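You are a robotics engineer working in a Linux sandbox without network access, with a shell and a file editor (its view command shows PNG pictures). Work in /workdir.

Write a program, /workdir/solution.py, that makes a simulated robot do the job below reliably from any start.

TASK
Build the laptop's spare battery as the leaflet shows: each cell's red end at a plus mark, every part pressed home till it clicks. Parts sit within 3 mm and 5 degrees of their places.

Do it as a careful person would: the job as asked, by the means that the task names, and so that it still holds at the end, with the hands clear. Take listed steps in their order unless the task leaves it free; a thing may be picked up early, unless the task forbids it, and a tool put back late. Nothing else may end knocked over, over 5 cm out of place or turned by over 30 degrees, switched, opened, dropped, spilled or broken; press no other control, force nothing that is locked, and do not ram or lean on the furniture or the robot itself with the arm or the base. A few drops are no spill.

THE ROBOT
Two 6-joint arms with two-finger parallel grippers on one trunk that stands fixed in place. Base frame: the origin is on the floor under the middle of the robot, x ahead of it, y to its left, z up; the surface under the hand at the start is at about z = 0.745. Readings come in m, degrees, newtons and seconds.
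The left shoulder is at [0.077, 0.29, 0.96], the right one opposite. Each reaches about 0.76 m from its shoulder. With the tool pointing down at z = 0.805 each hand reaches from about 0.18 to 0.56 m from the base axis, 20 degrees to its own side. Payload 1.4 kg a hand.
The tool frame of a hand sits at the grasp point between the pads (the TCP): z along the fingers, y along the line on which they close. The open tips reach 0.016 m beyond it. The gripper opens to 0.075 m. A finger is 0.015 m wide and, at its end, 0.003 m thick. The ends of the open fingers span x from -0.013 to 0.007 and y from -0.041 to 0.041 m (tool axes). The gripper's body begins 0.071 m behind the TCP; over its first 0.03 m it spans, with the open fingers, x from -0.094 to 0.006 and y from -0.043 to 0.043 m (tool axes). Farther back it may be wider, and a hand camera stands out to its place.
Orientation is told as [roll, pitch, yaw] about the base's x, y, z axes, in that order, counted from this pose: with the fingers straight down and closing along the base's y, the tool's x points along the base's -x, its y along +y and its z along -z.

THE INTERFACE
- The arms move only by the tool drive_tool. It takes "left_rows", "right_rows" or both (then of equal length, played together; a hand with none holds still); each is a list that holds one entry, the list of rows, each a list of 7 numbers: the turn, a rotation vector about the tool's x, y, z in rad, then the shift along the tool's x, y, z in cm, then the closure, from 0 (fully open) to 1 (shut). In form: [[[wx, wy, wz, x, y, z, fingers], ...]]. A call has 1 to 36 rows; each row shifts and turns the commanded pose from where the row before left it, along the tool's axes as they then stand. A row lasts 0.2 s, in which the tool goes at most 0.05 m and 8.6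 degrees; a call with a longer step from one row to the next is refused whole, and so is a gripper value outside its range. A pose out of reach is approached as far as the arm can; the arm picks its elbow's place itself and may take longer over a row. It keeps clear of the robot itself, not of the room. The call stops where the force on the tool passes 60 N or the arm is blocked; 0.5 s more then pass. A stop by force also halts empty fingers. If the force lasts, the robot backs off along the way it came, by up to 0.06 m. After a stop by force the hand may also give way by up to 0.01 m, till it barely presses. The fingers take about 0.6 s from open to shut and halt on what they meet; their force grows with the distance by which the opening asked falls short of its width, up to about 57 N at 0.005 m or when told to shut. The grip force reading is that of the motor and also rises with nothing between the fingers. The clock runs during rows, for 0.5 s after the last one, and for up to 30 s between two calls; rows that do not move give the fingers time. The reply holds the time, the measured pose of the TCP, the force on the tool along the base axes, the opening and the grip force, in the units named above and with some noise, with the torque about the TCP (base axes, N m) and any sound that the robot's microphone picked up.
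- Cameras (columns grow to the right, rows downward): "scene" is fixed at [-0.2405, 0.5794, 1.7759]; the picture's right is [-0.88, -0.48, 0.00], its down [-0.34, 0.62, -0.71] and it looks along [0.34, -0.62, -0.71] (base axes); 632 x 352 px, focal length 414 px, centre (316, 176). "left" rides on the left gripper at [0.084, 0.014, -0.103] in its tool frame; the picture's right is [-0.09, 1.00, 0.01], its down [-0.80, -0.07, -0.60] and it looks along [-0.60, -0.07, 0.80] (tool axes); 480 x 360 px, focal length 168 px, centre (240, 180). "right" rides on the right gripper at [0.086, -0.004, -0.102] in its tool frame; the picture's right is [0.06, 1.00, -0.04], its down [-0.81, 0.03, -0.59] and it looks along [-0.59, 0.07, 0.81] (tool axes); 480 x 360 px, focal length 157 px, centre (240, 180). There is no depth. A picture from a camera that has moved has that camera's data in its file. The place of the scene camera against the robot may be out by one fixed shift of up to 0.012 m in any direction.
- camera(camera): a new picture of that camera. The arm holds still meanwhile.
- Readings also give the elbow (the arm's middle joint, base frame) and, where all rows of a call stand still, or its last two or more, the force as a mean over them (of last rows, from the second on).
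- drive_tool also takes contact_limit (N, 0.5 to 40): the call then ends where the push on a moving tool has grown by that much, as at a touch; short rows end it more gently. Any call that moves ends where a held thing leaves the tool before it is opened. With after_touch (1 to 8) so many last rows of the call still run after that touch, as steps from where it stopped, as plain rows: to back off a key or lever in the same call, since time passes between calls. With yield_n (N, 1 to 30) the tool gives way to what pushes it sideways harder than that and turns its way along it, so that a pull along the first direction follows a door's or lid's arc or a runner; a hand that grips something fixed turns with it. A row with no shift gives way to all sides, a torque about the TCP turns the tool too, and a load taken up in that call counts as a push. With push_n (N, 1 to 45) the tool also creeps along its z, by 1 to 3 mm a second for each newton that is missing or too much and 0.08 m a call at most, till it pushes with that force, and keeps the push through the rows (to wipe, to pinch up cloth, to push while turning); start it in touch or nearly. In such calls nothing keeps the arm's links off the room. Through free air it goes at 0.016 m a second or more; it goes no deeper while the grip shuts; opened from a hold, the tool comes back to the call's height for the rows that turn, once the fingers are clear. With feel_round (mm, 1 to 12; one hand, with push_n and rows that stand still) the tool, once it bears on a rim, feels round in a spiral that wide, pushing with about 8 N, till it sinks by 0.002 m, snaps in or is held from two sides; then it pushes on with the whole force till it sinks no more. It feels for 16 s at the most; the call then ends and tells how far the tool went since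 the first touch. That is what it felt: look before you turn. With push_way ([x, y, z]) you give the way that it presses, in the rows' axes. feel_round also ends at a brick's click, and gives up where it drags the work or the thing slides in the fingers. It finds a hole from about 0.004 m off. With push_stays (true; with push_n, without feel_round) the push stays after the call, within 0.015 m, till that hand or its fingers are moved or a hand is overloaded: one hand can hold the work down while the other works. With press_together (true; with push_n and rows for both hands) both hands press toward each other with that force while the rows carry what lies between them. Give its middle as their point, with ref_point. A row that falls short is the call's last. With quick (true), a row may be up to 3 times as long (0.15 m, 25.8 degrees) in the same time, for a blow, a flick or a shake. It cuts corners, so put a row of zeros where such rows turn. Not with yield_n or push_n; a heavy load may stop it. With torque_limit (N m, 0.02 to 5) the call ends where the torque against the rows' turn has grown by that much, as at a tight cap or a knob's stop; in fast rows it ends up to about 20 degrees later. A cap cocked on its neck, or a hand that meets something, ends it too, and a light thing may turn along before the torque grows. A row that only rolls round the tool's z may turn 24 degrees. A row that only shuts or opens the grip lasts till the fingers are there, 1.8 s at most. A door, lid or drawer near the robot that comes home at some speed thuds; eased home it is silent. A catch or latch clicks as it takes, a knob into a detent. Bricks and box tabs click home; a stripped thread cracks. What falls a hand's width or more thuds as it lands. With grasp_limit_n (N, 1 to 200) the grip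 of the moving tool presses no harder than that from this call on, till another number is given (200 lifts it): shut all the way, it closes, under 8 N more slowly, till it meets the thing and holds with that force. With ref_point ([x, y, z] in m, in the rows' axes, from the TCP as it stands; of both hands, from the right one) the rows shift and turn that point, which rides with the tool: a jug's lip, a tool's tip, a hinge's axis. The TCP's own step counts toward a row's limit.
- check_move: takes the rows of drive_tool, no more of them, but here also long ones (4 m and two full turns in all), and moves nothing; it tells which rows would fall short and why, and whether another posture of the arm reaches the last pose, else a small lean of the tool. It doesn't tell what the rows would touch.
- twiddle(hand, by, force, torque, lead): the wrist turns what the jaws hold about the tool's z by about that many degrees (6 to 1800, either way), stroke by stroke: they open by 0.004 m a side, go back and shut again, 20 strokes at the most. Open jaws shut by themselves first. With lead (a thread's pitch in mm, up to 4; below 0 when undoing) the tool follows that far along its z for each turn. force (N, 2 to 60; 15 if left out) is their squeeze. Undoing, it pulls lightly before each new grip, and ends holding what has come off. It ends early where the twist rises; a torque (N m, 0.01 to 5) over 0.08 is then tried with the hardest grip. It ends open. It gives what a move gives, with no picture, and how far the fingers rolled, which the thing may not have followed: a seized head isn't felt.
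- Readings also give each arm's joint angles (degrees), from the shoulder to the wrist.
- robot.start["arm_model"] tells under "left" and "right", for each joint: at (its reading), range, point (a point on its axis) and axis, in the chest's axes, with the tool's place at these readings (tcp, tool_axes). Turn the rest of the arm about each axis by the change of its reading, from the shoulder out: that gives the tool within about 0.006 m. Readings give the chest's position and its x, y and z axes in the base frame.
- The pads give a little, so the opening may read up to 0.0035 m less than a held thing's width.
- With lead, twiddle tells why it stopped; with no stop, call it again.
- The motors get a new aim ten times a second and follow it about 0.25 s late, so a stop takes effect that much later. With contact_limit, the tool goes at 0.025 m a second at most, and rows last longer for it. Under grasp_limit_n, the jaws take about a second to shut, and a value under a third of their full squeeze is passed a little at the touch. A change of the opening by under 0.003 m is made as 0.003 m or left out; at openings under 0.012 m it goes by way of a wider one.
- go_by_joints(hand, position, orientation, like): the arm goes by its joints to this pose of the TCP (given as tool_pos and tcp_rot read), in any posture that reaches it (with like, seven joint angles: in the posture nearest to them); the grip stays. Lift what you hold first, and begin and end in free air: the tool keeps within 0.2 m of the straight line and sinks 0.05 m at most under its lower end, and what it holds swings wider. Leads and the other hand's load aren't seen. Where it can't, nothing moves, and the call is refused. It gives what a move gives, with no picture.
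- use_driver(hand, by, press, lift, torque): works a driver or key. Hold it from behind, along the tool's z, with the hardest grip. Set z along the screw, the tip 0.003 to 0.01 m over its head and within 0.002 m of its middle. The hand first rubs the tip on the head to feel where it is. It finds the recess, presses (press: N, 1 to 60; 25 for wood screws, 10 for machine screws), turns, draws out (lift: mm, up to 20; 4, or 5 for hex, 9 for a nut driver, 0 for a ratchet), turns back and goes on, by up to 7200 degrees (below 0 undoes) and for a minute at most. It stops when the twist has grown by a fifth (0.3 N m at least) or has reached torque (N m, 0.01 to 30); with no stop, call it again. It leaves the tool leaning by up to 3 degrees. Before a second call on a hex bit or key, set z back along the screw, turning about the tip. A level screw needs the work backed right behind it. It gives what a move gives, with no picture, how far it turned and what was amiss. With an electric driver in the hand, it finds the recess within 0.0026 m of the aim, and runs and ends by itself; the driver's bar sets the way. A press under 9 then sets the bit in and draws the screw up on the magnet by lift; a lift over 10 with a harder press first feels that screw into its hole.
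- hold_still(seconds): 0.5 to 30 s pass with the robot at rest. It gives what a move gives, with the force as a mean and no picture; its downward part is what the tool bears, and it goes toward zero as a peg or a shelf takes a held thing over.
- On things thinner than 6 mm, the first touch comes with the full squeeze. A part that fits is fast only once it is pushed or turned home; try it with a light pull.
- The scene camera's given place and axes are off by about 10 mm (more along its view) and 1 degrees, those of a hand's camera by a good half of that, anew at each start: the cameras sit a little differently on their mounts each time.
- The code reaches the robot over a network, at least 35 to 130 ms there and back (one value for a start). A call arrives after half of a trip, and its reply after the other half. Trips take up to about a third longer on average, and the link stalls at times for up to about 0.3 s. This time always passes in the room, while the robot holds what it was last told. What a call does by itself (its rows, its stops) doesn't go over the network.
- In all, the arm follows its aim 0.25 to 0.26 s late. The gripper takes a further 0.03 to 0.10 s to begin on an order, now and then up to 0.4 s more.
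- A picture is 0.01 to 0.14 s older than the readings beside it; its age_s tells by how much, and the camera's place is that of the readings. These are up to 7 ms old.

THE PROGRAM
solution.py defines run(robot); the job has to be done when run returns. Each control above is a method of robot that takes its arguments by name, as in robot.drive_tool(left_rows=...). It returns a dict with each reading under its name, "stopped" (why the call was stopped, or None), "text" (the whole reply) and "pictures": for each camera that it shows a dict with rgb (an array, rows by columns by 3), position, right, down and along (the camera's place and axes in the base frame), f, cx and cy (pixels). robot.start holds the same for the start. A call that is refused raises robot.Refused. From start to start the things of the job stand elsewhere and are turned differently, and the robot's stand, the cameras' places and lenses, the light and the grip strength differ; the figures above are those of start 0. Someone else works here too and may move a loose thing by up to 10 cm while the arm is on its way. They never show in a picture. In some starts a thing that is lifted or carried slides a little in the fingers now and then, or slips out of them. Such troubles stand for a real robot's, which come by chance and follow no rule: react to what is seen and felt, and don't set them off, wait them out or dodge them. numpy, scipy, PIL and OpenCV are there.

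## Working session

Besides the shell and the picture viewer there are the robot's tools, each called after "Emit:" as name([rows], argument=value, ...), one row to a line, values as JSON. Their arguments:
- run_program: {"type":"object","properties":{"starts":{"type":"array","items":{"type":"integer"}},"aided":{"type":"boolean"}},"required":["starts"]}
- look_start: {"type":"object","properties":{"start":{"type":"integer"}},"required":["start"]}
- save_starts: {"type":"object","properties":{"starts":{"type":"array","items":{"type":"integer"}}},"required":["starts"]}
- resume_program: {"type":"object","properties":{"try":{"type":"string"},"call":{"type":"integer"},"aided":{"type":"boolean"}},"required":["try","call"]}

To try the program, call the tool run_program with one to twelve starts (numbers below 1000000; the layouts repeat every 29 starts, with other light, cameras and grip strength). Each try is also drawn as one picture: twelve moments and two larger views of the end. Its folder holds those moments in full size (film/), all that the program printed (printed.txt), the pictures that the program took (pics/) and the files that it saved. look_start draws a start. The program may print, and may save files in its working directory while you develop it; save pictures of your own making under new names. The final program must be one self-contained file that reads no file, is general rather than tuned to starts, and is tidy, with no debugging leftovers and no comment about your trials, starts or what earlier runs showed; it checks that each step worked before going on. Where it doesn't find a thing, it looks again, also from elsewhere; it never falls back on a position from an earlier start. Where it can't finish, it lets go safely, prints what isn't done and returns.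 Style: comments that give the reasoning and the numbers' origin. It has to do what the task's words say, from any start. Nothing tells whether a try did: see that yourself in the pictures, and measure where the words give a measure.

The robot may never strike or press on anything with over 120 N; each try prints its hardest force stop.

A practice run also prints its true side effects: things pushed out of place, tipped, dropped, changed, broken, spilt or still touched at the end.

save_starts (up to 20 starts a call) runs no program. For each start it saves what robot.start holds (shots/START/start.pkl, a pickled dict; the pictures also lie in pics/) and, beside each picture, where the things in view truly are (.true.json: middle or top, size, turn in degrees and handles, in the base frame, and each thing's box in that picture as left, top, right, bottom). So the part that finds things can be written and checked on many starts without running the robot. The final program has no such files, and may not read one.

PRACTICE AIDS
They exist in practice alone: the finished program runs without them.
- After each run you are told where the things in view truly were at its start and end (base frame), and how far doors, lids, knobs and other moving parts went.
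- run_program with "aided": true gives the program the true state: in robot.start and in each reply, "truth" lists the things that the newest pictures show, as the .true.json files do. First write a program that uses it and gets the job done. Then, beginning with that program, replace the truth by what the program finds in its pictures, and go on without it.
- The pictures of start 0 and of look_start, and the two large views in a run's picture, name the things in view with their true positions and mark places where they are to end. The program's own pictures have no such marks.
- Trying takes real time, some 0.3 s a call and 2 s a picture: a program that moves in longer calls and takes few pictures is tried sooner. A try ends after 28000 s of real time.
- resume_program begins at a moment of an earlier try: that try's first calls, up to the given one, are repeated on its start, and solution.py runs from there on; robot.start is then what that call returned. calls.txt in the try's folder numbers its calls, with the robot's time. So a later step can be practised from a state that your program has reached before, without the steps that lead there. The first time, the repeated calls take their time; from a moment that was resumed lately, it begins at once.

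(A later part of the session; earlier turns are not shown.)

```bash
cd /workdir && wc -l src/*.py && cat dev/build.sh && cat src/80_job.py
```

```text
  114 src/10_geometry.py
  117 src/20_shapes.py
  198 src/30_vision.py
  161 src/40_model.py
  214 src/50_arm.py
  111 src/60_find.py
  259 src/70_bench.py
  481 src/80_job.py
 1655 total
#!/bin/bash
# usage: build.sh [extra files...]  -> lib.py and solution.py (dev build)
cd /workdir
cat src/*.py dev/aid.py > dev/lib.py
cat src/*.py dev/aid.py "$@" dev/wrap.py > solution.py
python3 -m py_compile solution.py
# ---------------------------------------------------------------- the job

STEEPEST = 37  # degrees of tilt at which the gripper's body or its camera comes down to the tips' level
REGRIP = 7  # the cost of a stop on the board: as much as a tilt of 40 degrees

# Grips on each kind: the part's axis along which the fingers close and the side they come from, its width
# there, the height of the point between the pads and how far the tips reach beyond it (mm), and the tilts
# to choose from.  Only the first grip leaves the fingers room in the shell; the others serve on the board.
SLIGHT_TILTS, ALL_TILTS = range(-30, 31, 10), np.arange(-15, 16) * 11.4
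GRIPS = {'cell': [(Y, Z, 18.2, 0, 2.5, SLIGHT_TILTS)], 'lid': [(Y, Z, 55.3, 1, 4, SLIGHT_TILTS)],
         'guard board': [(Y, Z, 19.6, 2.5, 2.5, ALL_TILTS[9:-9]), (X, Z, 12, 3, 2.5, SLIGHT_TILTS),
                         (Y, Z, 40, -6.5, 4, ALL_TILTS[abs(ALL_TILTS) > 70])],
         'connector': [(Y, Z, 22, 2.5, 1.5, ALL_TILTS), (X, Z, 14.3, 2.5, 1.5, ALL_TILTS),
                       (Z, X, 17.7, 1.5, 1.5, SLIGHT_TILTS)]}
# Heights over its seat (mm) at which each kind rests on the shell's rim and on its catch, and the
# degrees by which it is dipped lengthwise and crosswise.  The lid goes round the rim, not into it.
POCKETS = {'cell': (13.5, 6, (7, 0, 0)), 'guard board': (5.3, 1, (12, 5, 0)),
           'connector': (8.5, 6, (0, 10, 0)), 'lid': (5.7, 1, (-1, -4, 0))}
CATCH = {kind: catch for kind, (_, catch, _) in POCKETS.items()}


class Grip:
    def __init__(self, arm, axis, up, width, height, depth, tilt, fits_shell=True):
        self.arm, self.width, self.fits_shell = arm, width, fits_shell
        upright = frame(np.c_[np.cross(up, axis), axis, -up], height * up)
        self.tool = upright @ turn(tilt * DEG * Y) @ shift((depth - TIP) * Z)  # in the part's frame

    def tool_at(self, pose, roll=0):
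        """The tool's pose on a part at that pose, with the hand leaning sideways by `roll` degrees."""
        return turned(pose, roll * DEG * np.cross((pose @ self.tool)[:3, 1], -Z)) @ self.tool


class Tuck:
    """A way into a pocket: one corner is dipped in and drawn against the walls, which lines the part up."""

    def __init__(self, thing, seat, way, roll):
        rim, self.catch, dips = POCKETS[thing.kind]
        drops = np.abs(dips) * DEG * thing.shape.high / MM
        self.clear = rim + drops.sum()  # the low corner is level with the rim
        self.dipped = self.clear - min(4.5, *2 * drops[drops > 0])  # no deeper than with a high edge on the rim
        self.seat, self.way = seat, np.array(way)
        self.roll = turn((roll * X + 2.5 * Y * (thing.kind == 'connector')) * DEG)  # its foot has to miss the sill
        self.lean, self.foot = np.cross(Z, self.way * dips) * DEG, Z * thing.shape.low[2]

    def pose(self, height, along=0, leaning=1):
        """The part's pose in the shell's frame: `height` mm over its seat and `along` mm beyond the walls."""
        foot = shift((self.way * along + Z * height) * MM + self.foot)
        return self.seat @ foot @ turn(self.lean * leaning) @ shift(-self.foot) @ self.roll


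def tilt_of(tool):
    """Degrees by which the tool is pitched from the vertical about the line on which it closes."""
    return np.arctan2(tool[2, 0], -tool[2, 2]) / DEG


def weakness(arm, tool):
    """The cost of a posture in which the arm can't press with 50 N; catches take up to 38 N."""
    return max(0, 50 - arm.model.hardest_push(tool)) / 3


def release_pose(thing, spot, hold):
    """The tool's pose for setting a thing down, and by how many degrees the thing has to tip over from there."""
    tool = spot @ inverse(hold)
    excess = tilt_of(tool) - np.clip(tilt_of(tool), 2 - STEEPEST, STEEPEST - 2)
    pose = turned(spot, -excess * DEG * tool[:3, 1])
    lowest = [carry(each, thing.shape.points)[:, 2].min() for each in (spot, pose)]
    return shift(Z * (lowest[0] - lowest[1])) @ pose @ inverse(hold), abs(excess)


class Job(Bench):

    def seats(self):
        """The kinds and their seats in the shell, in the leaflet's order."""
        seats = [('cell', (x, y, 11.5), way) for (x, y), way in zip(cell_bays(), self.plus_ends)]
        seats += [('guard board', (95.8, 0, 13), 1), ('connector', (115.2, 0, 11.2), 1), ('lid', (0, 0, 14), 1)]
        return [(kind, frame(np.diag([way, way, 1]), np.multiply(at, self.unit))) for kind, at, way in seats]

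    # ---- planning

    def grips(self, thing):
        return [Grip(arm, axis * way, up, *np.multiply(sizes, self.unit), tilt, number == 0)
                for number, (axis, up, *sizes, tilts) in enumerate(GRIPS[thing.kind])
                for arm, way, tilt in itertools.product(self.arms, (1, -1), tilts)]

    def clearance(self, thing, tool, opening):
        """Millimetres from the hand to the nearest other thing."""
        points = carry(tool, hand_points(opening))
        return min((shape.distance(carry(inverse(pose), points)) / MM for shape, pose in self.others(thing)
                    if apart(pose, tool) < shape.high[0] + .16), default=99)

    def effort(self, thing, grip, tool):
        """The cost of having the tool there: upright, well within reach and with room round the fingers is best."""
        if abs(tilt_of(tool)) > STEEPEST or abs(tool[2, 1]) > .4:
            return np.inf
        opening = grip.width + 5 * MM
        if any(self.room(grip.arm, raised(tool, height), opening) < 0 for height in (0, 50)):
            return np.inf
        clear = self.clearance(thing, tool, opening - MM)
        if clear < -1:
            return np.inf
        cramped = 1 / (clear + 2) + 1 / grip.arm.model.margin(tool) + 3 / (grip.arm.body_gap(tool, opening) + 1)
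        return (tilt_of(tool) / 15)**2 + 10 * abs(tool[2, 1]) + 10 * cramped

    def best_roll(self, thing, grip, pose):
        """(cost, roll) of the grip on the thing at that pose, with the least sideways lean that works.

        A cell that slips out of a leaning hand is sent rolling, so a detour is better than that.
        """
        for roll in (0, 10, -10, 20, -20) if grip.width < .03 else (0, 6, -6):  # or the lower tip meets the board
            cost = self.effort(thing, grip, grip.tool_at(pose, roll))
            if cost < np.inf:
                return cost + 1.5 * abs(roll) * (thing.kind == 'cell'), roll
        return np.inf, 0

    def free_places(self, thing):
        """Places for setting a thing down, on the bare strip of the board between the jig and the robot."""
        places = [np.r_[carry(self.jig, (x, y, 0))[:2], self.board]
                  for y in (-.105, -.14) for x in (0, .08, -.07, .16, .24)]
        taken = self.others(thing) + [(thing.shape, spot) for spot in self.blocked]
        gaps = [min(shape.distance(carry(inverse(pose), [place + 10 * MM * Z])) for shape, pose in taken)
                for place in places]
        return [place for place, gap in zip(places, gaps) if gap > min(.055, max(gaps) - MM)]

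    def spots(self, thing, up):
        for place, yaw in itertools.product(self.free_places(thing)[:5], range(0, 360, 30)):
            spot = thing.resting(up, place, heading(self.jig[:3, 0]) + yaw * DEG)
            points = carry(spot, thing.shape.points[::5])
            if all(shape.distance(carry(inverse(pose), points)) > 12 * MM for shape, pose in self.others(thing)):
                yield spot

    def release_effort(self, thing, grip, spot):
        most = {'guard board': 36, 'connector': 24}.get(thing.kind, 0)  # they fall back from 54 and 39 degrees
        if abs(tilt_of(spot @ grip.tool)) > STEEPEST - 2 + most:
            return np.inf
        tool, tipping = release_pose(thing, spot, inverse(grip.tool))
        return self.effort(thing, grip, tool) + tipping / 10

    def best_tuck(self, thing, grip, seat):
        """(cost, the tucks that work).  The shell's connector end is open, so parts are drawn against the other."""
        if not grip.fits_shell:
            return np.inf, []
        ways = {'cell': (X, -X), 'lid': (X + Y, X - Y)}.get(thing.kind, (Y - X, -X - Y))
        drift = step_between(self.jig, self.shell.pose)[3:]  # a draw drags the shell a little: best back to its place
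        for roll in (0, 10, -10) if thing.kind == 'cell' else (0,):
            costs = {}
            for tuck in (Tuck(thing, seat, way, roll) for way in ways):
                tools = [self.shell.pose @ tuck.pose(tuck.catch, 0, leaning) @ grip.tool for leaning in (0, 1)]
                costs[tuck] = .75 * sum(self.effort(thing, grip, tool) for tool in tools) + drift @ tuck.way / .01
                costs[tuck] += (thing.kind != 'cell') * weakness(grip.arm, tools[0])
            if min(costs.values()) < np.inf:
                break
        return min(costs.values()), [tuck for tuck in sorted(costs, key=costs.get) if costs[tuck] < np.inf]

    def plan(self, thing, seat):
        """The first move of the cheapest way to the seat: (grip, roll in picking, tuck, spot on the board or None).

        A thing goes by way of the board when it has to be turned over, turned round or handed on.
        """
        grips = self.grips(thing)
        picks, rolls = zip(*[self.best_roll(thing, grip, thing.pose) for grip in grips])
        puts, tucks = zip(*[self.best_tuck(thing, grip, seat) for grip in grips])
        picks = picks + 2 * np.bincount(self.failed_grips, minlength=len(grips))
        onward = np.array(puts)  # the cost of all that follows each grip
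        if min(picks + onward) > min(picks) + min(puts) + REGRIP:
            ups = [up for n, up in enumerate(UPS[thing.kind]) if n < 2 or up @ thing.pose[2, :3] > .9]
            spots = [spot for up in ups for spot in self.spots(thing, up)]
            downs = np.array([[self.release_effort(thing, grip, spot) for spot in spots] for grip in grips])
            again = np.array([[self.effort(thing, grip, spot @ grip.tool) for spot in spots] for grip in grips])
            for _ in range(3):
                by_spot = downs + REGRIP + (again + onward[:, None]).min(0)
                onward = np.minimum(puts, by_spot.min(1, initial=np.inf))
        best = self.last_grip = np.argmin(picks + onward)
        note('PLAN', thing.kind, picks[best], onward[best], grips[best].arm.side, grips[best].tool[:3, 1], tilt_of(grips[best].tool_at(thing.pose)), rolls[best], onward[best] < puts[best])
        if picks[best] + onward[best] == np.inf:
            for other in self.loose(thing.kind):  # what seems to be in the way may have been moved since
                self.forget(other)
            raise Trouble(f'no hand can take the {thing.kind} where it lies')
        spot = spots[by_spot[best].argmin()] if onward[best] < puts[best] else None
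        return grips[best], rolls[best], tucks[best], spot

    def handiest(self, things, seat):
        """Of several like things, the one that goes into the seat most easily."""
        grips = self.grips(things[0])
        puts = np.array([self.best_tuck(things[0], grip, seat)[0] for grip in grips])
        picks = [[self.best_roll(thing, grip, thing.pose)[0] for grip in grips] for thing in things]
        return things[(picks + np.minimum(puts, puts.min() + 1.5 * REGRIP)).min(1).argmin()]

    # ---- handling

    def confirm(self, view, thing, degrees=.3, millimetres=.6):
        """Like watch, but a thing that has gone is forgotten, so that it will be searched for."""
        if not self.watch(view, thing, degrees, millimetres) and not self.watch(view, thing, 4, 5):
            self.forget(thing)
            raise Trouble(f'the {thing.kind} is not where it was')

    def forget(self, thing):
        self.things, self.lost = [other for other in self.things if other is not thing], thing

    def watch_held(self, arm):
        """Measure how the thing sits in the fingers: as before, unless a slide or a swing explains it much better."""
        view, thing = arm.look(), arm.held
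        swing = 7 if thing.kind in ('cell', 'lid') else 3  # short parts offer little lever for that
        merits = {}
        for degrees, millimetres, handicap in ((.2, .2, 0), (.5, (1, .5, 4), .15), ((1, swing, 1), (3, .5, 3), .3)):
            fit = self.match(view, thing, thing.cov + doubt(thing.pose, degrees, millimetres, view.tool))
            merits[fit] = fit.share - handicap
        fit = max(merits, key=merits.get)
        note(' held', view.n, *[each.share for each in merits], list(merits).index(fit), step_between(thing.pose, fit.pose) / U)
        if fit.share > .45:  # glare can hide most of the outline
            thing.pose, thing.cov, arm.hold = fit.pose, fit.cov, inverse(view.tool) @ fit.pose
        return view

    def pick(self, thing, grip, roll):
        """Take the thing up.  If it sticks in the shell and that comes along, lower both again and say no."""
        arm = grip.arm
        for slack in (14, 9, 5):
            goal, opening = grip.tool_at(thing.pose, roll), grip.width + slack * MM
            if self.clearance(thing, goal, opening) > 2 and self.room(arm, goal, opening) > 0:
                break
        arm.set_opening(grip.width + slack * MM)
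        self.travel(arm, raised(grip.tool_at(thing.pose, roll), 50))
        self.confirm(arm.look(), thing, (.5, .5, 3), (3, 3, 1))
        arm.descend(grip.tool_at(thing.pose, roll), (30, 20))
        self.confirm(arm.look(), thing)
        note('  z', (thing.pose[2, 3] - self.board) / self.unit)
        goal = grip.tool_at(thing.pose, roll)
        arm.descend(goal, (12,))
        arm.settle(raised(goal, 12), slack / 6)
        arm.descend(goal, (5, 1))
        arm.settle(goal, 1.5)
        for _ in range(3):
            arm.set_opening(0, grasp_limit_n=40)
            note(' grip', arm.opening / MM, grip.width / MM, step_between(goal, arm.pose) / U)
            if arm.opening < grip.width + 1.5 * MM:
                break
            arm.set_opening(grip.width + slack * MM)  # the tips met a rail beside the thing: try a little higher
            arm.creep_up(1.5)
        if not -3.5 * MM < arm.opening - grip.width < 1.5 * MM:  # the pads give by up to 3.5 mm
            arm.set_opening(grip.width + slack * MM)
            self.forget(thing)
            raise Trouble(f'the fingers did not close on the {thing.kind}')
        # The pads centre the thing and square it; along them it stays as it lay.
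        miss = step_between(arm.pose, goal) * (0, 1, 0, 1, 0, 1)
        arm.held, arm.grip, arm.hold = thing, grip, stepped(np.eye(4), miss) @ inverse(grip.tool)
        thing.cov = doubt(arm.hold, (.7, 2, .7), (1.5, .6, .6))
        if self.shell.shape.distance(carry(inverse(self.shell.pose) @ thing.pose, thing.shape.points)) < 2 * MM:
            arm.withdraw(14)
            if not self.watch(arm.look(), self.shell, (.2, .2, 1), (3, 3, .5)) and thing.kind != 'lid':
                arm.lower(goal)
                return False
        arm.withdraw(45)
        self.watch_held(arm)
        return True

    def release(self, arm, slack):
        thing = arm.held
        thing.pose, arm.held = arm.pose @ arm.hold, None
        thing.cov = doubt(thing.pose, 2, 1.5)
        with contextlib.suppress(Trouble):
            arm.ease_off()
        arm.set_opening(arm.grip.width + slack * MM)
        arm.withdraw(22, Z - arm.pose[2, 1] * arm.pose[:3, 1])  # along the pads, so that they hook nothing

    def set_down(self, arm, spot):
        thing = arm.held
        tool, tipping = release_pose(thing, spot, arm.hold)
        self.travel(arm, raised(tool, 25))
        arm.descend(tool, (10, 4, 1))
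        arm.settle(tool, 3)
        if arm.pose[2, 3] > tool[2, 3] + 9 * MM:  # the lowest part stands 13 mm high
            self.blocked.append(spot)
            raise Trouble(f'something is in the way of the {thing.kind}')
        if tipping:  # it will have to be seen how it has come to lie
            self.forget(thing)
        self.release(arm, 12)
        thing.pose, thing.cov = spot, doubt(spot, (.5, .5, 4), (4, 4, 1))

    def find_seat(self, view, millimetres):
        """Follow the shell, which slides about in its jig but keeps its height."""
        shell = self.shell
        shell.cov = shell.cov + doubt(shell.pose, (.2, .2, millimetres / 3), (millimetres, millimetres, .5))
        if not self.watch(view, shell, 0, 0) and not self.watch(view, shell, 2, 5):
            self.lost = shell
            raise Trouble('the shell is not where it was')

    def tuck_in(self, arm, tuck, beyond):
        """One try at laying the held thing into its pocket.  Gives the height (mm) over its seat at which it rests."""
        def goal(*place):
            return self.shell.pose @ tuck.pose(*place) @ inverse(arm.hold)

        def offset():
            return step_between(self.shell.pose @ tuck.seat, arm.pose @ arm.hold)

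        covers = arm.held.kind == 'lid'  # from right above, the lid hides the shell
        above = goal(tuck.clear + 23, -3)
        self.travel(arm, shift(-.075 * covers * self.shell.pose[:3, 1]) @ above)
        self.find_seat(self.watch_held(arm), 2.5)
        if covers:
            arm.line(above)
        arm.descend(goal(tuck.clear, -3), (16, 10))
        view = self.watch_held(arm)
        if not covers:
            self.find_seat(view, .6)
        arm.settle(goal(tuck.clear + 5, -3), .8)
        note('  over', tuck.way, offset() / U, tell(self, arm.held, tuck.seat))
        arm.descend(goal(tuck.dipped, -3), (6, 3, 0, -1))
        note('  dip', tuck.dipped, offset()[3:] / MM, arm.force, tell(self, arm.held, tuck.seat))
        for _ in range(5):
            arm.steer(goal(tuck.dipped + 1, beyond), 2.5)
        note('  drawn', offset()[3:] / MM, arm.force, tell(self, arm.held, tuck.seat))
        arm.lower(goal(tuck.catch, beyond, arm.held.kind != 'cell'))  # a slanting cell is too long for its bay
        note('  low', offset()[3:] / MM, arm.force, tell(self, arm.held, tuck.seat))
        arm.level(goal(0, 0, 0))
        self.bear_down(arm, 5)
        note('  level', offset() / U, arm.force, tell(self, arm.held, tuck.seat))
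        return offset()[5] / MM

    def insert(self, arm, tucks):
        """Lay the held thing into its pocket, drawing it farther, and to the other side, at each new try."""
        beyond = 2.5 if arm.held.kind == 'cell' else 3.5
        for attempt, tuck in zip(range(6), itertools.cycle(tucks)):
            if self.tuck_in(arm, tuck, beyond + attempt / 2) < tuck.catch + 2.5 + attempt / 2 or self.clicked():
                return
        raise Trouble(f'the {arm.held.kind} did not go into its pocket')

    def bear_down(self, arm, newtons):
        """The connector's pocket has only a low sill at the front, so the grip keeps it against the back wall."""
        back = min(6, .5 * newtons) if arm.held and arm.held.kind == 'connector' else 0
        arm.push(newtons, -back * self.shell.pose[:3, 0])

    def push_home(self, arm, most):
        for newtons in range(12, most + 1, 10):
            if not self.clicked():
                self.bear_down(arm, newtons)
                note('  push', newtons, arm.force, tell(self, *self.now))

    def push_and_release(self, arm, tuck):
        thing = arm.held
        try:
            if thing.kind != 'cell':  # the fingertips beside a cell would meet the walls first
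                self.push_home(arm, 42)
                if not self.clicked():  # the soft wrist bends under the push: ease off and set it straight
                    self.bear_down(arm, 4)
                    arm.level(self.shell.pose @ tuck.pose(0) @ inverse(arm.hold))
                    self.push_home(arm, 52)
        finally:  # once pushed, the thing may stick, so it is never pulled back
            self.release(arm, 5)
            thing.pose = self.shell.pose @ tuck.pose(tuck.catch)

    def lies_in(self, thing, seat):
        """Whether the thing lies the right way round in its pocket, if not yet home."""
        local = inverse(self.shell.pose @ seat) @ thing.pose
        note('  lies', thing.kind, step_between(np.eye(4), local) / U, tell(self, thing, seat))
        x, y, height = local[:3, 3] / MM
        if thing.kind == 'cell':  # with an end on a tab, it would be 13.8 mm high there
            return local[0, 0] > .985 and np.hypot(x / 2, y) < 3 and height + 32 * abs(local[2, 0]) < 12.5
        return local.diagonal().min() > .985 and np.hypot(x, y) < 3 and height < CATCH[thing.kind] + 4

    def press(self, thing, seat):
        """Press on the thing's top with the fingertips, harder and harder, till it clicks."""
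        width, catch, costs = {'cell': 6, 'lid': 30}.get(thing.kind, 9) * MM, CATCH[thing.kind], {}
        pose = raised(self.shell.pose @ seat, catch)
        for arm, way, tilt in itertools.product(self.arms, (1, -1), SLIGHT_TILTS):
            grip = Grip(arm, way * Y, Z, width, thing.shape.high[2], 0, tilt)
            cost, roll = self.best_roll(thing, grip, pose)
            tool = grip.tool_at(pose, roll)
            detour = norm(step_between(arm.pose, tool)[:3]) / 2 + arm.parked
            costs[grip, roll] = cost + abs(tilt) / 2 + weakness(arm, tool) + detour
        grip, roll = min(costs, key=costs.get)
        note('PRESS', costs[grip, roll], grip.arm.side, tilt_of(grip.tool_at(pose)), roll)
        if costs[grip, roll] == np.inf:
            raise Trouble(f'no hand can press the {thing.kind} home')
        arm = grip.arm
        self.travel(arm, raised(grip.tool_at(self.shell.pose @ seat, roll), 30))
        for most in (22, 32, 32, 52, 52) if thing.kind == 'cell' else (52, 52):
            view = arm.look()
            if thing.kind != 'lid':
                self.find_seat(view, 2.5)
            self.confirm(view, thing, 3, 2)
            if not self.lies_in(thing, seat):
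                raise Trouble(f'the {thing.kind} lies askew')
            # A thing that has tipped wedges under a press on its middle, but comes free under one on its high end.
            slope = (inverse(self.shell.pose) @ thing.pose)[2, 0]
            spot = X * np.sign(slope) * (abs(slope) * thing.shape.high[0] > 2 * MM) * .6 * thing.shape.high
            goal = grip.tool_at(self.shell.pose @ seat @ shift(spot), roll)
            arm.set_opening(width)
            arm.descend(goal, (catch + 12, catch + 6))
            arm.settle(raised(goal, catch + 4), 1)
            arm.lower(raised(goal, catch))
            note('  touch', spot[0] / MM, step_between(goal, arm.pose) / U, tell(self, thing, seat))
            self.push_home(arm, most)
            arm.withdraw(30)
            if self.clicked():
                return
            arm.set_opening(.035)
        raise Trouble(f'the {thing.kind} did not click home')

    def clicked(self):
        return sum(arm.clicks for arm in self.arms) > 0

    def put_away(self, arm):
        """Set down what the hand holds, wherever that is easiest."""
        thing = arm.held
        if thing and arm.opening < arm.grip.width - 5 * MM:
            thing.pose, arm.held = arm.pose @ arm.hold, None
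            self.forget(thing)
        elif thing:
            spots = [spot for up in UPS[thing.kind] for spot in self.spots(thing, up)]
            self.set_down(arm, min(spots, key=lambda spot: self.release_effort(thing, arm.grip, spot)))

    def advance(self, kind, seat):
        """One move toward having a part of that kind in the seat."""
        for arm in self.arms:
            self.put_away(arm)
        if self.lost:
            lost, self.lost = self.lost, None
            self.search(lost.kind, lost.pose[:3, 3])
        if not self.loose(kind):
            self.search(kind)
        thing = self.handiest(self.lying_at(kind, seat) or self.loose(kind), seat)
        grip, roll, tucks, spot = self.plan(thing, seat)
        self.now = thing, seat  # note(
        if self.pick(thing, grip, roll):
            if spot is not None:
                return self.set_down(grip.arm, spot)
            self.insert(grip.arm, tucks)
        self.push_and_release(grip.arm, Tuck(thing, seat, 0 * X, 0))
        if not self.clicked():
            self.press(thing, seat)

    def lying_at(self, kind, seat):
        return [thing for thing in self.loose(kind) if apart(thing.pose, self.shell.pose @ seat) < .04]

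    def install(self, kind, seat):
        for arm in self.arms:
            arm.clicks = 0
        failures, self.failed_grips, self.last_grip = [], [], 0
        for _ in range(10):
            try:
                self.advance(kind, seat)
            except Trouble as trouble:
                note('TROUBLE', ROBOT.n, trouble)
                failures.append(str(trouble))
                self.failed_grips.append(self.last_grip)
                if len(failures) > 3: raise  # note(
            if self.clicked():
                break
        else:
            raise Trouble('; '.join(dict.fromkeys(failures)))
        for arm in self.arms:
            if arm.held:
                self.release(arm, 5)
        self.things = [thing for thing in self.things if thing not in self.lying_at(kind, seat)]
        self.seated.append((Thing(kind, self.shape_of(kind), seat), seat))
        self.shell.shape = self.shape_of('shell')
        for arm in self.arms:
            if not arm.parked and kind != 'lid':  # with the hand empty, the view of the shell is at its best
                arm.set_opening(.04)
                self.watch(arm.look(), self.shell, (.3, .3, 1), (2.5, 2.5, .7))

    def build(self):
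        for kind, seat in self.seats()[len(self.seated):]:
            note('=====', kind, checkpoint(self))
            self.install(kind, seat)

    def clear_hands(self):
        for arm in sorted(self.arms, key=lambda arm: arm.held is None):
            for step in (self.put_away, self.put_away, self.park):
                with contextlib.suppress(Trouble):
                    step(arm)


def run(robot):
    job = Job(robot)
    try:
        job.survey()
        job.build()
        print('The battery is built: every part has clicked home.')
    except Trouble as trouble:
        print(f'Stopped: {trouble}.  Not fitted:', ', '.join(kind for kind, _ in job.seats()[len(job.seated):]))
    job.clear_hands()
```

```bash
cd /workdir && cat src/50_arm.py src/70_bench.py
```

```text
# ---------------------------------------------------------------- moving an arm

OPEN = .075


@functools.lru_cache(64)
def hand_points(opening):
    """Points in tool axes that outline the fingers, the gripper's body and the camera."""
    fingers = [(x, side * (opening / MM / 2 + y), z) for z, near, thick, far in FINGER_SECTIONS
               for x, y in ((near, 0), (near, thick), ((near + far) / 2, thick / 2), (far, 0)) for side in (1, -1)]
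    wide = max(45, opening / MM / 2 + 24)  # the fingers' slides stand out when they are open
    body = block((-94, -44, 6), (-wide, -15, 15, wide), (-71,), FINGER)[0]
    camera = block((60, 115), (-35, 0, 35), (-125, -85), FINGER)[0]
    return np.vstack([fingers, body, camera]) * MM


class Arm:
    """Drives one arm to true poses.  Rows add up on the commanded pose, so that is tracked here."""

    def __init__(self, robot, side):
        self.robot, self.side, self.sign = robot, side, 1 if side == 'left' else -1
        self.command = self.read_pose(robot.start)
        self.model = ArmModel(self.sign, inverse(self.command) @ self.told_camera(robot.start['pictures'][side]))
        self.joints, self.play, self.closure = self.model.backward(self.command), 0., 0.
        self.clicks, self.parked, self.astray = 0, False, False
        self.held = self.grip = self.hold = None  # the thing in the fingers, the grip on it, its pose in tool axes
        self.read(robot.start)

    def read_pose(self, reply):
        axes = Rotation.from_euler('xyz', reply[self.side + '_tcp_rot'], degrees=True).as_matrix()
        return frame(axes, reply[self.side + '_tool_pos']) @ FINGERS_DOWN

    @staticmethod
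    def told_camera(picture):
        axes = Rotation.from_matrix(np.c_[picture['right'], picture['down'], picture['along']])
        return frame(axes.as_matrix(), picture['position'])

    def follow(self, reading):
        joints = self.model.backward(reading)
        self.play = np.clip(self.play + (joints[0] - self.joints[0]) / (.12 * DEG), -1, 1)
        self.reading, self.joints = reading, joints

    def read(self, reply):
        self.follow(self.read_pose(reply))
        self.opening, self.posture = reply[self.side + '_grip_width'], reply[self.side + '_joint angles']
        self.force = np.array(reply[self.side + '_contact_force'])
        heard = str(reply.get('heard'))  # a part snaps as it goes home and pops if it comes loose again
        self.clicks += ('snap' in heard or 'click' in heard) - ('pop' in heard)

    @property
    def pose(self):
        return self.model.true_pose(self.joints, self.play)

    def outline(self, pose, opening=None):
        """Points round the hand and its load, with the tool at that pose."""
        load = carry(self.hold, self.held.shape.corners) if self.held else np.zeros((0, 3))
        return carry(pose, np.vstack([hand_points(round(opening or self.opening, 3)), load]))

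    def body_gap(self, pose, opening=None):
        """Millimetres to spare toward the beam that carries the arms, and their bases, as mapped with check_move."""
        points = self.outline(pose, opening)
        if points[:, 0].min() < .22:  # the robot keeps its readings 35 mm off; the true hand may come a little nearer
            points = np.vstack([points + 12 * MM * X, self.outline(self.model.reading_for(pose), opening)])
        points[:, 1] = abs(points[:, 1])
        beam = norm(np.maximum(points - (.13, .44, .86), 0), axis=1) - .035
        base = norm(points[:, :2] - (.06, .3), axis=1) - .08
        return np.min([beam, base, points[:, 0] - .11]) / MM

    def look(self):
        picture = self.robot.camera(camera=self.side)['pictures'][self.side]
        self.follow(self.told_camera(picture) @ inverse(self.model.told_mount))
        if self.held:
            self.held.pose = self.pose @ self.hold
        return View(self, picture)

    def drive(self, commands, **options):
        """Play commanded poses, one to a row where a row (8.6 degrees, 0.05 m) is long enough."""
        path = [self.command]
        for command in map(self.model.within_limits, commands):
            path += straight(path[-1], command, 8.5 * DEG, .049)
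        for first in range(0, len(path) - 1, 36):
            poses = path[first:first + 37]
            rows = [[*(step_between(a, b) * (1, 1, 1, 100, 100, 100)).tolist(), self.closure]
                    for a, b in zip(poses, poses[1:])]
            try:
                reply = self.robot.drive_tool(**{self.side + '_rows': [rows]}, **options)
            except self.robot.Refused as refusal:
                raise Trouble(str(refusal))
            self.read(reply)
            self.command = poses[-1]
            if reply['stopped'] or 'short by' in reply['text']:
                self.reset_command()
                if reply['stopped'] or norm(step_between(self.reading, path[-1])[3:]) > .03:
                    raise Trouble(reply['stopped'] or f'the {self.side} arm could not reach')
                return

    def reset_command(self):
        """After a stop or a shortfall the robot's own command is unknown.  A move by joints sets it afresh."""
        self.command, self.astray = self.model.within_limits(self.reading), True
        angles = Rotation.from_matrix((self.command @ FINGERS_DOWN)[:3, :3]).as_euler('xyz', degrees=True)
        with contextlib.suppress(self.robot.Refused):
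            reply = self.robot.go_by_joints(hand=self.side, position=self.command[:3, 3].tolist(),
                                            orientation=angles.tolist(), like=list(self.posture))
            self.read(reply)
            self.astray = bool(reply['stopped'])
        note('  reset', self.astray, self.force)

    def line(self, goal):
        self.drive(straight(self.command, self.model.reading_for(goal), 8 * DEG, .015))

    def nudge(self, by, twist=np.zeros(3), pace=.004):
        """Shift and turn from the present command, in base axes, by `pace` metres to a row."""
        self.drive(straight(self.command, shift(by) @ turned(self.command, twist), 8 * DEG, pace))

    def steer(self, goal, touch=4):
        """One closed-loop step: never upward, nor downward against `touch` N (free air reads up to 2 N).

        The joints move in jerks of about 1 mm, hence the low gain.
        """
        pose = self.pose
        twist, by = step_between(pose, goal).reshape(2, 3) @ pose[:3, :3].T
        self.nudge(by * (.6, .6, by[2] < 0 and self.force[2] < touch), twist * .6)

    def descend(self, goal, heights):
        """Come down on the goal in steps; going one way, the joints stay on one side of their friction."""
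        for height in heights:
            self.steer(raised(goal, height))

    def settle(self, goal, within):
        """Steer until the tool is no more than `within` mm beside the goal, and about as low."""
        for _ in range(8):
            if apart(self.pose, goal) > within * MM or self.pose[2, 3] > goal[2, 3] + MM:
                self.steer(goal)

    def lower(self, goal):
        """Go down along the vertical through the goal till something stops the tool; it then bears a few newtons."""
        heights = [self.pose[2, 3]]
        while len(heights) < 4 or heights[-4] - heights[-1] > 1.5 * MM:
            self.steer(raised(goal, (heights[-1] - goal[2, 3]) / MM - 3), 12)
            heights.append(self.pose[2, 3])
            if self.force[2] > 6 and heights[-2] - heights[-1] < MM or heights[-1] < goal[2, 3] - 6 * MM:
                break

    def push(self, newtons, aside=0):
        """From a touch, press down, and with a force `aside`."""
        start, lead = self.model.backward(self.command), self.model.lead(self.joints, aside - newtons * Z)
        end = self.joints + lead * min(1, self.model.MOST_LEAD / abs(lead).max())
        count = int(abs(end - start).max() / (1.5 * DEG)) + 2
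        self.drive([self.model.forward(start + (end - start) * min(1, row / count))[0] for row in range(1, count + 4)])

    def ease_off(self):
        """End a push without pulling, which could undo a catch.  The links spring back, so it takes some rounds."""
        for _ in range(3):
            self.push(2)
            if self.force[2] < 5:
                break

    def level(self, goal):
        """Turn about the fingertips to the goal's axes, bearing down as before."""
        for _ in range(2):
            twist = self.pose[:3, :3] @ step_between(self.pose, goal)[:3]
            self.nudge(-np.cross(twist, TIP * self.pose[:3, 2]), twist, pace=.0005)

    def withdraw(self, millimetres, way=Z):
        """Rise until the tool has truly risen: the joints give about 8 mm before they turn back."""
        if self.force[2] > 3:
            self.ease_off()
        top = self.pose[2, 3] + millimetres * MM
        for _ in range(10):
            if top - self.pose[2, 3] < 2 * MM:
                return
            self.nudge(way * max(top - self.pose[2, 3], 4 * MM), pace=.008)
        raise Trouble(f'the {self.side} hand does not rise')

    def creep_up(self, millimetres):
        top = self.pose[2, 3] + millimetres * MM
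        for _ in range(12):
            if self.pose[2, 3] < top:
                self.nudge(1.5 * MM * Z)

    def swing(self, goal, room):
        """Go through free air on an arc round the shoulder, so that the wrist turns the way it can.

        Where `room(pose)` falls below zero on the way, the arc is drawn toward the middle of the reach.
        """
        def polar(pose):
            offset = pose[:3, 3] - self.model.base
            yaw = heading(np.cross(pose[:3, 1], Z))
            lean = step_between(turn(yaw * Z), pose @ FINGERS_DOWN)[:3]
            return np.r_[heading(offset), norm(offset[:2]), offset[2], wrapped(yaw - heading(offset)), lean]

        def on_arc(share, pull):
            around, out, up, yaw, *lean = start + (end - start) * share
            out += pull * min(1, 4 * share, 4 - 4 * share) * (.36 - out)
            return (shift(self.model.base) @ turn(around * Z) @ shift((out, 0, up))
                    @ turn(yaw * Z) @ turn(np.array(lean)) @ FINGERS_DOWN)

        if self.astray:
            self.reset_command()
        start, end = polar(self.command), polar(self.model.reading_for(goal))
        arcs = {pull: [on_arc(share, pull) for share in np.linspace(0, 1, 21)] for pull in (0, .3, .6, 1)}
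        pull = max(arcs, key=lambda pull: min(0, *map(room, arcs[pull][2:-2])))
        steps = np.array([step_between(a, b) for a, b in zip(arcs[pull], arcs[pull][1:])])
        rows = len(steps) * max(norm(steps[:, :3], axis=1).max() / (7.5 * DEG), norm(steps[:, 3:], axis=1).max() / .035)
        speeds = np.r_[.3, .7, np.ones(int(rows)), .7, .3, 0]
        self.drive([on_arc(share, pull) for share in np.cumsum(speeds) / speeds.sum()])

    def set_opening(self, opening, **options):
        closure = float(np.clip(1 - opening / OPEN, 0, 1))
        if closure != self.closure:
            self.closure = closure
            self.drive([self.command] * 4, **options)


# ---------------------------------------------------------------- looking round the bench

class Bench:
    """What is known of the things on the bench, and how the arms move over it and look at it."""

    def __init__(self, robot):
        self.arms = Arm(robot, 'left'), Arm(robot, 'right')
        self.calibration = Calibration([arm.model for arm in self.arms])
        self.things, self.seated, self.blocked, self.plus_ends = [], [], [], (1,) * 6
        self.shell = self.lost = None
        self.jig = shift([.44, 0, self.board]) @ turn(-90 * DEG * Z)  # straight ahead, till the shell is seen

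    @property
    def board(self):
        return self.calibration.board

    @property
    def unit(self):
        """The length of a millimetre of the shapes."""
        return self.calibration.scale * MM

    def shape_of(self, kind):
        solids = SOLIDS[kind]()
        if kind == 'shell':
            solids = shell_solids(self.plus_ends)
            solids += [(carry(seat, corners) / self.unit, material)
                       for thing, seat in self.seated for _, corners, material in thing.shape.solids]
        return Shape(solids, self.calibration.scale, gap=2. if kind in ('shell', 'lid') else 1.)

    def loose(self, kind):
        return [thing for thing in self.things if thing.kind == kind]

    def besides(self, thing):
        """The known things other than this one or an earlier sighting of it."""
        return [other for other in self.things
                if other.kind != thing.kind or thing.kind == 'cell' and apart(other.pose, thing.pose) > 14 * MM]

    def others(self, thing):
        return [(other.shape, other.pose) for other in self.besides(thing)]

    def learn(self, thing):
        """Note a thing newly seen, and drop the older sightings that it rules out."""
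        self.things = [other for other in self.besides(thing) if other.kind == 'shell'
                       or thing.shape.distance(carry(inverse(thing.pose), [other.pose[:3, 3]])) > 0] + [thing]
        for surplus in self.loose('cell')[::-1][max(0, 6 - len(self.seated)):]:
            self.things.remove(surplus)
        if thing.kind == 'shell':
            self.shell = thing

    # ---- moving over the bench

    def room(self, arm, pose, opening=None):
        """Above zero where the arm reaches the pose with its hand and load clear of trunk and leaflet."""
        leaflet_gap = (self.jig[0, 3] + .19 - arm.outline(pose, opening)[:, 0].max()) / MM
        gap = min(leaflet_gap, arm.body_gap(pose, opening))
        return min(arm.model.margin(pose) - 3, gap / 5)  # a degree is about 5 mm

    def height(self, arm, pose):
        """Millimetres from the board up to the hand and its load."""
        return (arm.outline(pose)[:, 2].min() - self.board) / MM

    def cross(self, arm, goal):
        """Go by way of 50 mm over the board; nothing on it is higher than 35 mm."""
        rise, sink = (max(0, 50 - self.height(arm, pose)) for pose in (arm.pose, goal))
        if rise > 5:
            arm.withdraw(rise)
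        arm.swing(raised(goal, sink), lambda pose: self.room(arm, pose))
        if sink > 0:
            arm.steer(goal)

    def park(self, arm):
        if not arm.parked:
            self.cross(arm, shift([.3, .46 * arm.sign, 1.]) @ FINGERS_DOWN)
            arm.parked = True

    def travel(self, arm, goal):
        if arm.model.margin(goal) < -2:
            raise Trouble(f'the {arm.side} arm does not reach')
        self.park(self.arms[arm is self.arms[0]])
        arm.parked = False
        self.cross(arm, goal)

    def look_at(self, arm, target, distance, yaw, lean=(0, 0)):
        """A view with the target in the free upper half of the picture, from as near to the wish as may be."""
        outward = heading(target - arm.model.base)
        changes = itertools.product(range(-20, 50, 5), range(-180, 180, 10))
        for pitch, spin in sorted(changes, key=lambda change: abs(change[0]) + .6 * abs(change[1])):
            pose = (turn(outward * Z) @ turn(-pitch * DEG * Y) @ turn((arm.sign * yaw + spin) * DEG * Z)
                    @ turn(np.r_[lean, 0] * (arm.sign, 1, 1) * DEG) @ FINGERS_DOWN)
            pose[:3, 3] = target - carry(pose, arm.model.mount[:3, 3] + distance * np.array([-.28, 0, .96]))
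            if self.room(arm, pose) > 0 and self.height(arm, pose) > 36 and arm.body_gap(pose) > 15:
                with contextlib.suppress(Trouble):  # if the arm falls short, the view from there will do
                    self.travel(arm, pose)
                return arm.look()
        raise Trouble('there is no place to look from')

    # ---- recognising things

    def match(self, view, thing, cov):
        others = self.others(thing)
        firsts = thing.pose, seek(view, thing.shape, thing.pose, cov, others)[1]
        fit = max((Fit(view, thing.shape, thing.pose, cov, others, first) for first in firsts), key=lambda fit: fit.share)
        fit.marks = marks_match(view, thing.shape, fit.pose, *MARKS[thing.kind], others)
        return fit

    def watch(self, view, thing, degrees=.3, millimetres=.6):
        """Refine a thing's pose, which may have drifted by about that much.  Tells whether it is still there."""
        fit = self.match(view, thing, thing.cov + doubt(thing.pose, degrees, millimetres))
        note(' watch', view.n, thing.kind, fit.share, fit.marks, step_between(thing.pose, fit.pose) / U)
        # The connector has much the same outline on its back as upright: only the marks tell.  Those of
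        # the shell get covered, and those of a part that lies on another face may be hidden.
        if fit.share < .55 or fit.marks < .25 and thing.kind != 'shell' and thing.pose[2, 2] > .8:
            return False
        thing.pose, thing.cov = fit.pose, fit.cov
        return True

    def places(self, view, kind):
        """Likely places on or near the board (0.8 by 0.3 m) that no known part takes up."""
        taken = [(thing.shape, self.shell.pose @ seat) for thing, seat in self.seated if kind != 'shell']
        taken += [(thing.shape, thing.pose) for thing in self.things if thing.kind not in (kind, 'shell')]
        return [place for place in sweep(view, kind, self.board, self.calibration.scale)
                if (abs(carry(inverse(self.jig), place[:3, 3]) + .04 * Y)[:2] < (.5, .23)).all()
                and all(shape.distance(carry(inverse(pose), [place[:3, 3]])) > 3 * MM for shape, pose in taken)]

    def census(self, view, kind):
        """Note the shell, the lid or the cells in the view.  Tells whether there were any."""
        shape, found = self.shape_of(kind), []
        for place, half_turns in itertools.product(self.places(view, kind)[:8 if kind == 'cell' else 4], (0, 1)):
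            guess = frame(place[:3, :3], [*place[:2, 3], self.board - shape.low[2]]) @ turn(np.pi * half_turns * Z)
            cov = doubt(guess, 3, (6, 6, 12)) if kind == 'shell' else doubt(guess, (.3, 2, 5), (5, 4, 4), guess)
            fit = self.match(view, Thing(kind, shape, guess), cov)
            note(' census', view.n, kind, fit.share, fit.marks, fit.pose[:3, 3] / MM)
            if fit.share > .62 and fit.marks > (.6 if kind != 'shell' else -1 if self.seated else .2):
                found.append(fit)
        for fit in sorted(found, key=lambda fit: fit.share + fit.marks):
            self.learn(Thing(kind, shape, fit.pose, fit.cov))
        return bool(found)

    def identify(self, arm, kind, place):
        """Look closely at a small part from side after side, till one pose explains the pictures best."""
        sample = Thing(kind, self.shape_of(kind), place)
        for count, yaw in enumerate((20, -70, 110, -25, 65), 1):
            view = self.look_at(arm, place[:3, 3], .165, yaw)
            if count == 1:
                near = [other for other in self.places(view, kind) if apart(other, place) < 25 * MM]
                spot = np.r_[np.mean([other[:2, 3] for other in near[:2] or [place]], 0), self.board]
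                ray = spot - view.camera[:3, 3]  # near the board's edge it may lie on the table, 12 mm lower
                depths = (0, -12 * MM) if abs(carry(inverse(self.jig), spot)[1] + .04) > .13 else (0,)
                poses = [sample.resting(up, spot + ray / ray[2] * depth, angle * DEG)
                         for up, depth, angle in itertools.product(UPS[kind], depths, range(0, 360, 30))]
                merits = {Thing(kind, sample.shape, pose, doubt(pose, (2, 2, 10), (6, 6, 5))): 0 for pose in poses}
            for rival in merits:
                fit = self.match(view, rival, rival.cov + doubt(rival.pose, .5, 1.5))
                rival.pose, rival.cov = fit.pose, fit.cov
                merits[rival] += fit.share + fit.marks
            ranked = []
            for rival in sorted(merits, key=merits.get, reverse=True):
                if all(norm(step_between(rival.pose, other.pose)[:3]) > 20 * DEG for other in ranked):
                    ranked.append(rival)
            merits = {rival: merits[rival] for rival in ranked[:12]}
            # Which way round it is about its own upright matters only once it has been stood up.
            upright = ranked[0].pose[:3, 2]
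            rivals = [rival for rival in ranked[1:12] if upright[2] > .8 or rival.pose[:3, 2] @ upright < .9]
            best, second = merits[ranked[0]], max(map(merits.get, rivals), default=0)
            note(' identify', view.n, kind, np.array(list(merits.values()))[:4] * 10, ranked[0].pose[2, :3], ranked[0].pose[:3, 3] / MM)
            if best < .6 * count:
                break
            if count > 1 and best > .7 * count + .25 and best > second + .35:
                self.learn(ranked[0])
                return True
        return False

    def lookouts(self, side):
        """Targets and yaws whose views together cover the board's left (1) or right (-1) half."""
        return [(carry(self.jig, (-x * side, y, 0)), yaw)
                for x, y, yaw in ((.28, -.1, 0), (.28, .04, 0), (.34, -.03, 70), (.2, -.06, -50))]

    def search(self, kind, near=None):
        """Look for a loose thing of the kind: round the given point first, then all over the board."""
        last_seen = near is not None
        if not last_seen:  # the cells are laid out to the left of the shell, the other parts to its right
            near = self.lookouts(1 if kind == 'cell' else -1)[0][0]
        near = np.r_[near[:2], self.board]
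        lookouts = sorted(self.lookouts(1) + self.lookouts(-1), key=lambda lookout: norm(lookout[0] - near))
        for target, yaw in [(near, 20), (near - .09 * X, 20), (near + .09 * X, 20), *lookouts]:
            arm = next((arm for arm in self.arms if arm.held), self.arms[int(target[1] < 0)])
            view = self.look_at(arm, target, .3, yaw)
            if kind in ('guard board', 'connector'):
                places = sorted(self.places(view, kind)[:4], key=lambda place: last_seen and apart(place, shift(near)) > .04)
                if any(self.identify(arm, kind, place) for place in places[:2]):
                    return
            elif self.census(view, kind):
                return
        raise Trouble(f'no {kind} was found')

    # ---- calibrating

    def sight(self, view, thing, degrees, millimetres):
        """Add a view of a thing at rest to the calibration.  Tells whether it was there."""
        fit = self.match(view, thing, doubt(thing.pose, degrees, millimetres))
        note(' sight', view.n, thing.kind, fit.share, fit.marks)
        if fit.share > .55:
            self.calibration.add(view, thing, fit)
        return fit.share > .55

    def measure_fingers(self, views):
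        """The fingers stay put in the picture, so the brighter values of many views show them on a clean ground."""
        view = copy.copy(views[-1])
        view.rgb = np.percentile([other.rgb for other in views], 75, axis=0).astype('f4')
        shape, view.fingers = view.fingers, Shape([block((0, 2), (0, 2), (-300, -302), FINGER)])
        cov = doubt(view.tool, .4, (3, 3, 6), view.camera)
        fit = Fit(view, shape, view.tool, cov, first=seek(view, shape, view.tool, cov, tries=4000)[1])
        note('fingers', fit.share, step_between(view.tool, fit.pose)[3:] / MM)
        self.calibration.add_fingers(view, fit)

    def calibrate(self, arm):
        """View the shell from postures that differ in every joint, then the parts on the arm's own side."""
        views = []
        for yaw, distance, *lean in ((35, .29, 0, 0), (60, .2, 0, -15), (100, .2, 15, 0), (70, .18, -15, -20),
                                     (20, .18, 20, 15), (-20, .21, -20, -25), (-50, .17, 0, 0), (-95, .19, 15, 10),
                                     (-55, .19, 0, -30)):
            view = self.look_at(arm, self.shell.pose[:3, 3], distance, yaw, lean)
            if not self.sight(view, self.shell, *((2, 6) if views else (3, 16))) and self.census(view, 'shell'):
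                self.sight(view, self.shell, 1, 2)
            self.calibration.solve(2)
            views.append(view)
        self.measure_fingers(views)
        self.calibration.solve()
        kind = 'cell' if arm.sign > 0 else 'lid'
        views = [self.look_at(arm, target, .28, yaw) for target, yaw in self.lookouts(arm.sign)[::-1]]
        for view in views:
            self.census(view, kind)
        for view, thing in itertools.product(views, self.loose(kind)):
            self.sight(view, thing, 2, 4)
        self.calibration.solve(4)
        note(arm.side, arm.model.errors / np.r_[[DEG] * 3, [MM] * 3, [DEG] * 12], self.calibration.scale * 100, self.board / MM, self.shell.pose[2, 3] / MM)

    def read_plus_marks(self):
        """In each bay the plus mark is the redder one of the two."""
        spots = np.array([[(x + 24 * way, y, 2.4) for way in (1, -1)] for x, y in cell_bays()]) * self.unit
        redness = sum(np.log(view.colours(view.pixels(carry(thing.pose, spots))) + 15) @ KEYS[RED]
                      for view, thing, _, _ in self.calibration.sightings if thing.kind == 'shell')
        note('plus', redness[:, 0] - redness[:, 1])
        self.plus_ends = np.where(redness[:, 0] > redness[:, 1], 1, -1)

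    def survey(self):
        self.search('shell', self.jig[:3, 3])
        self.jig = self.shell.pose
        for arm in self.arms:
            self.calibrate(arm)
            self.jig = self.shell.pose
        self.read_plus_marks()
        for thing in self.things:
            thing.shape = self.shape_of(thing.kind)
        for kind in ('guard board', 'connector'):  # found now, so that nothing gets set down on them
            with contextlib.suppress(Trouble):
                self.search(kind)
```

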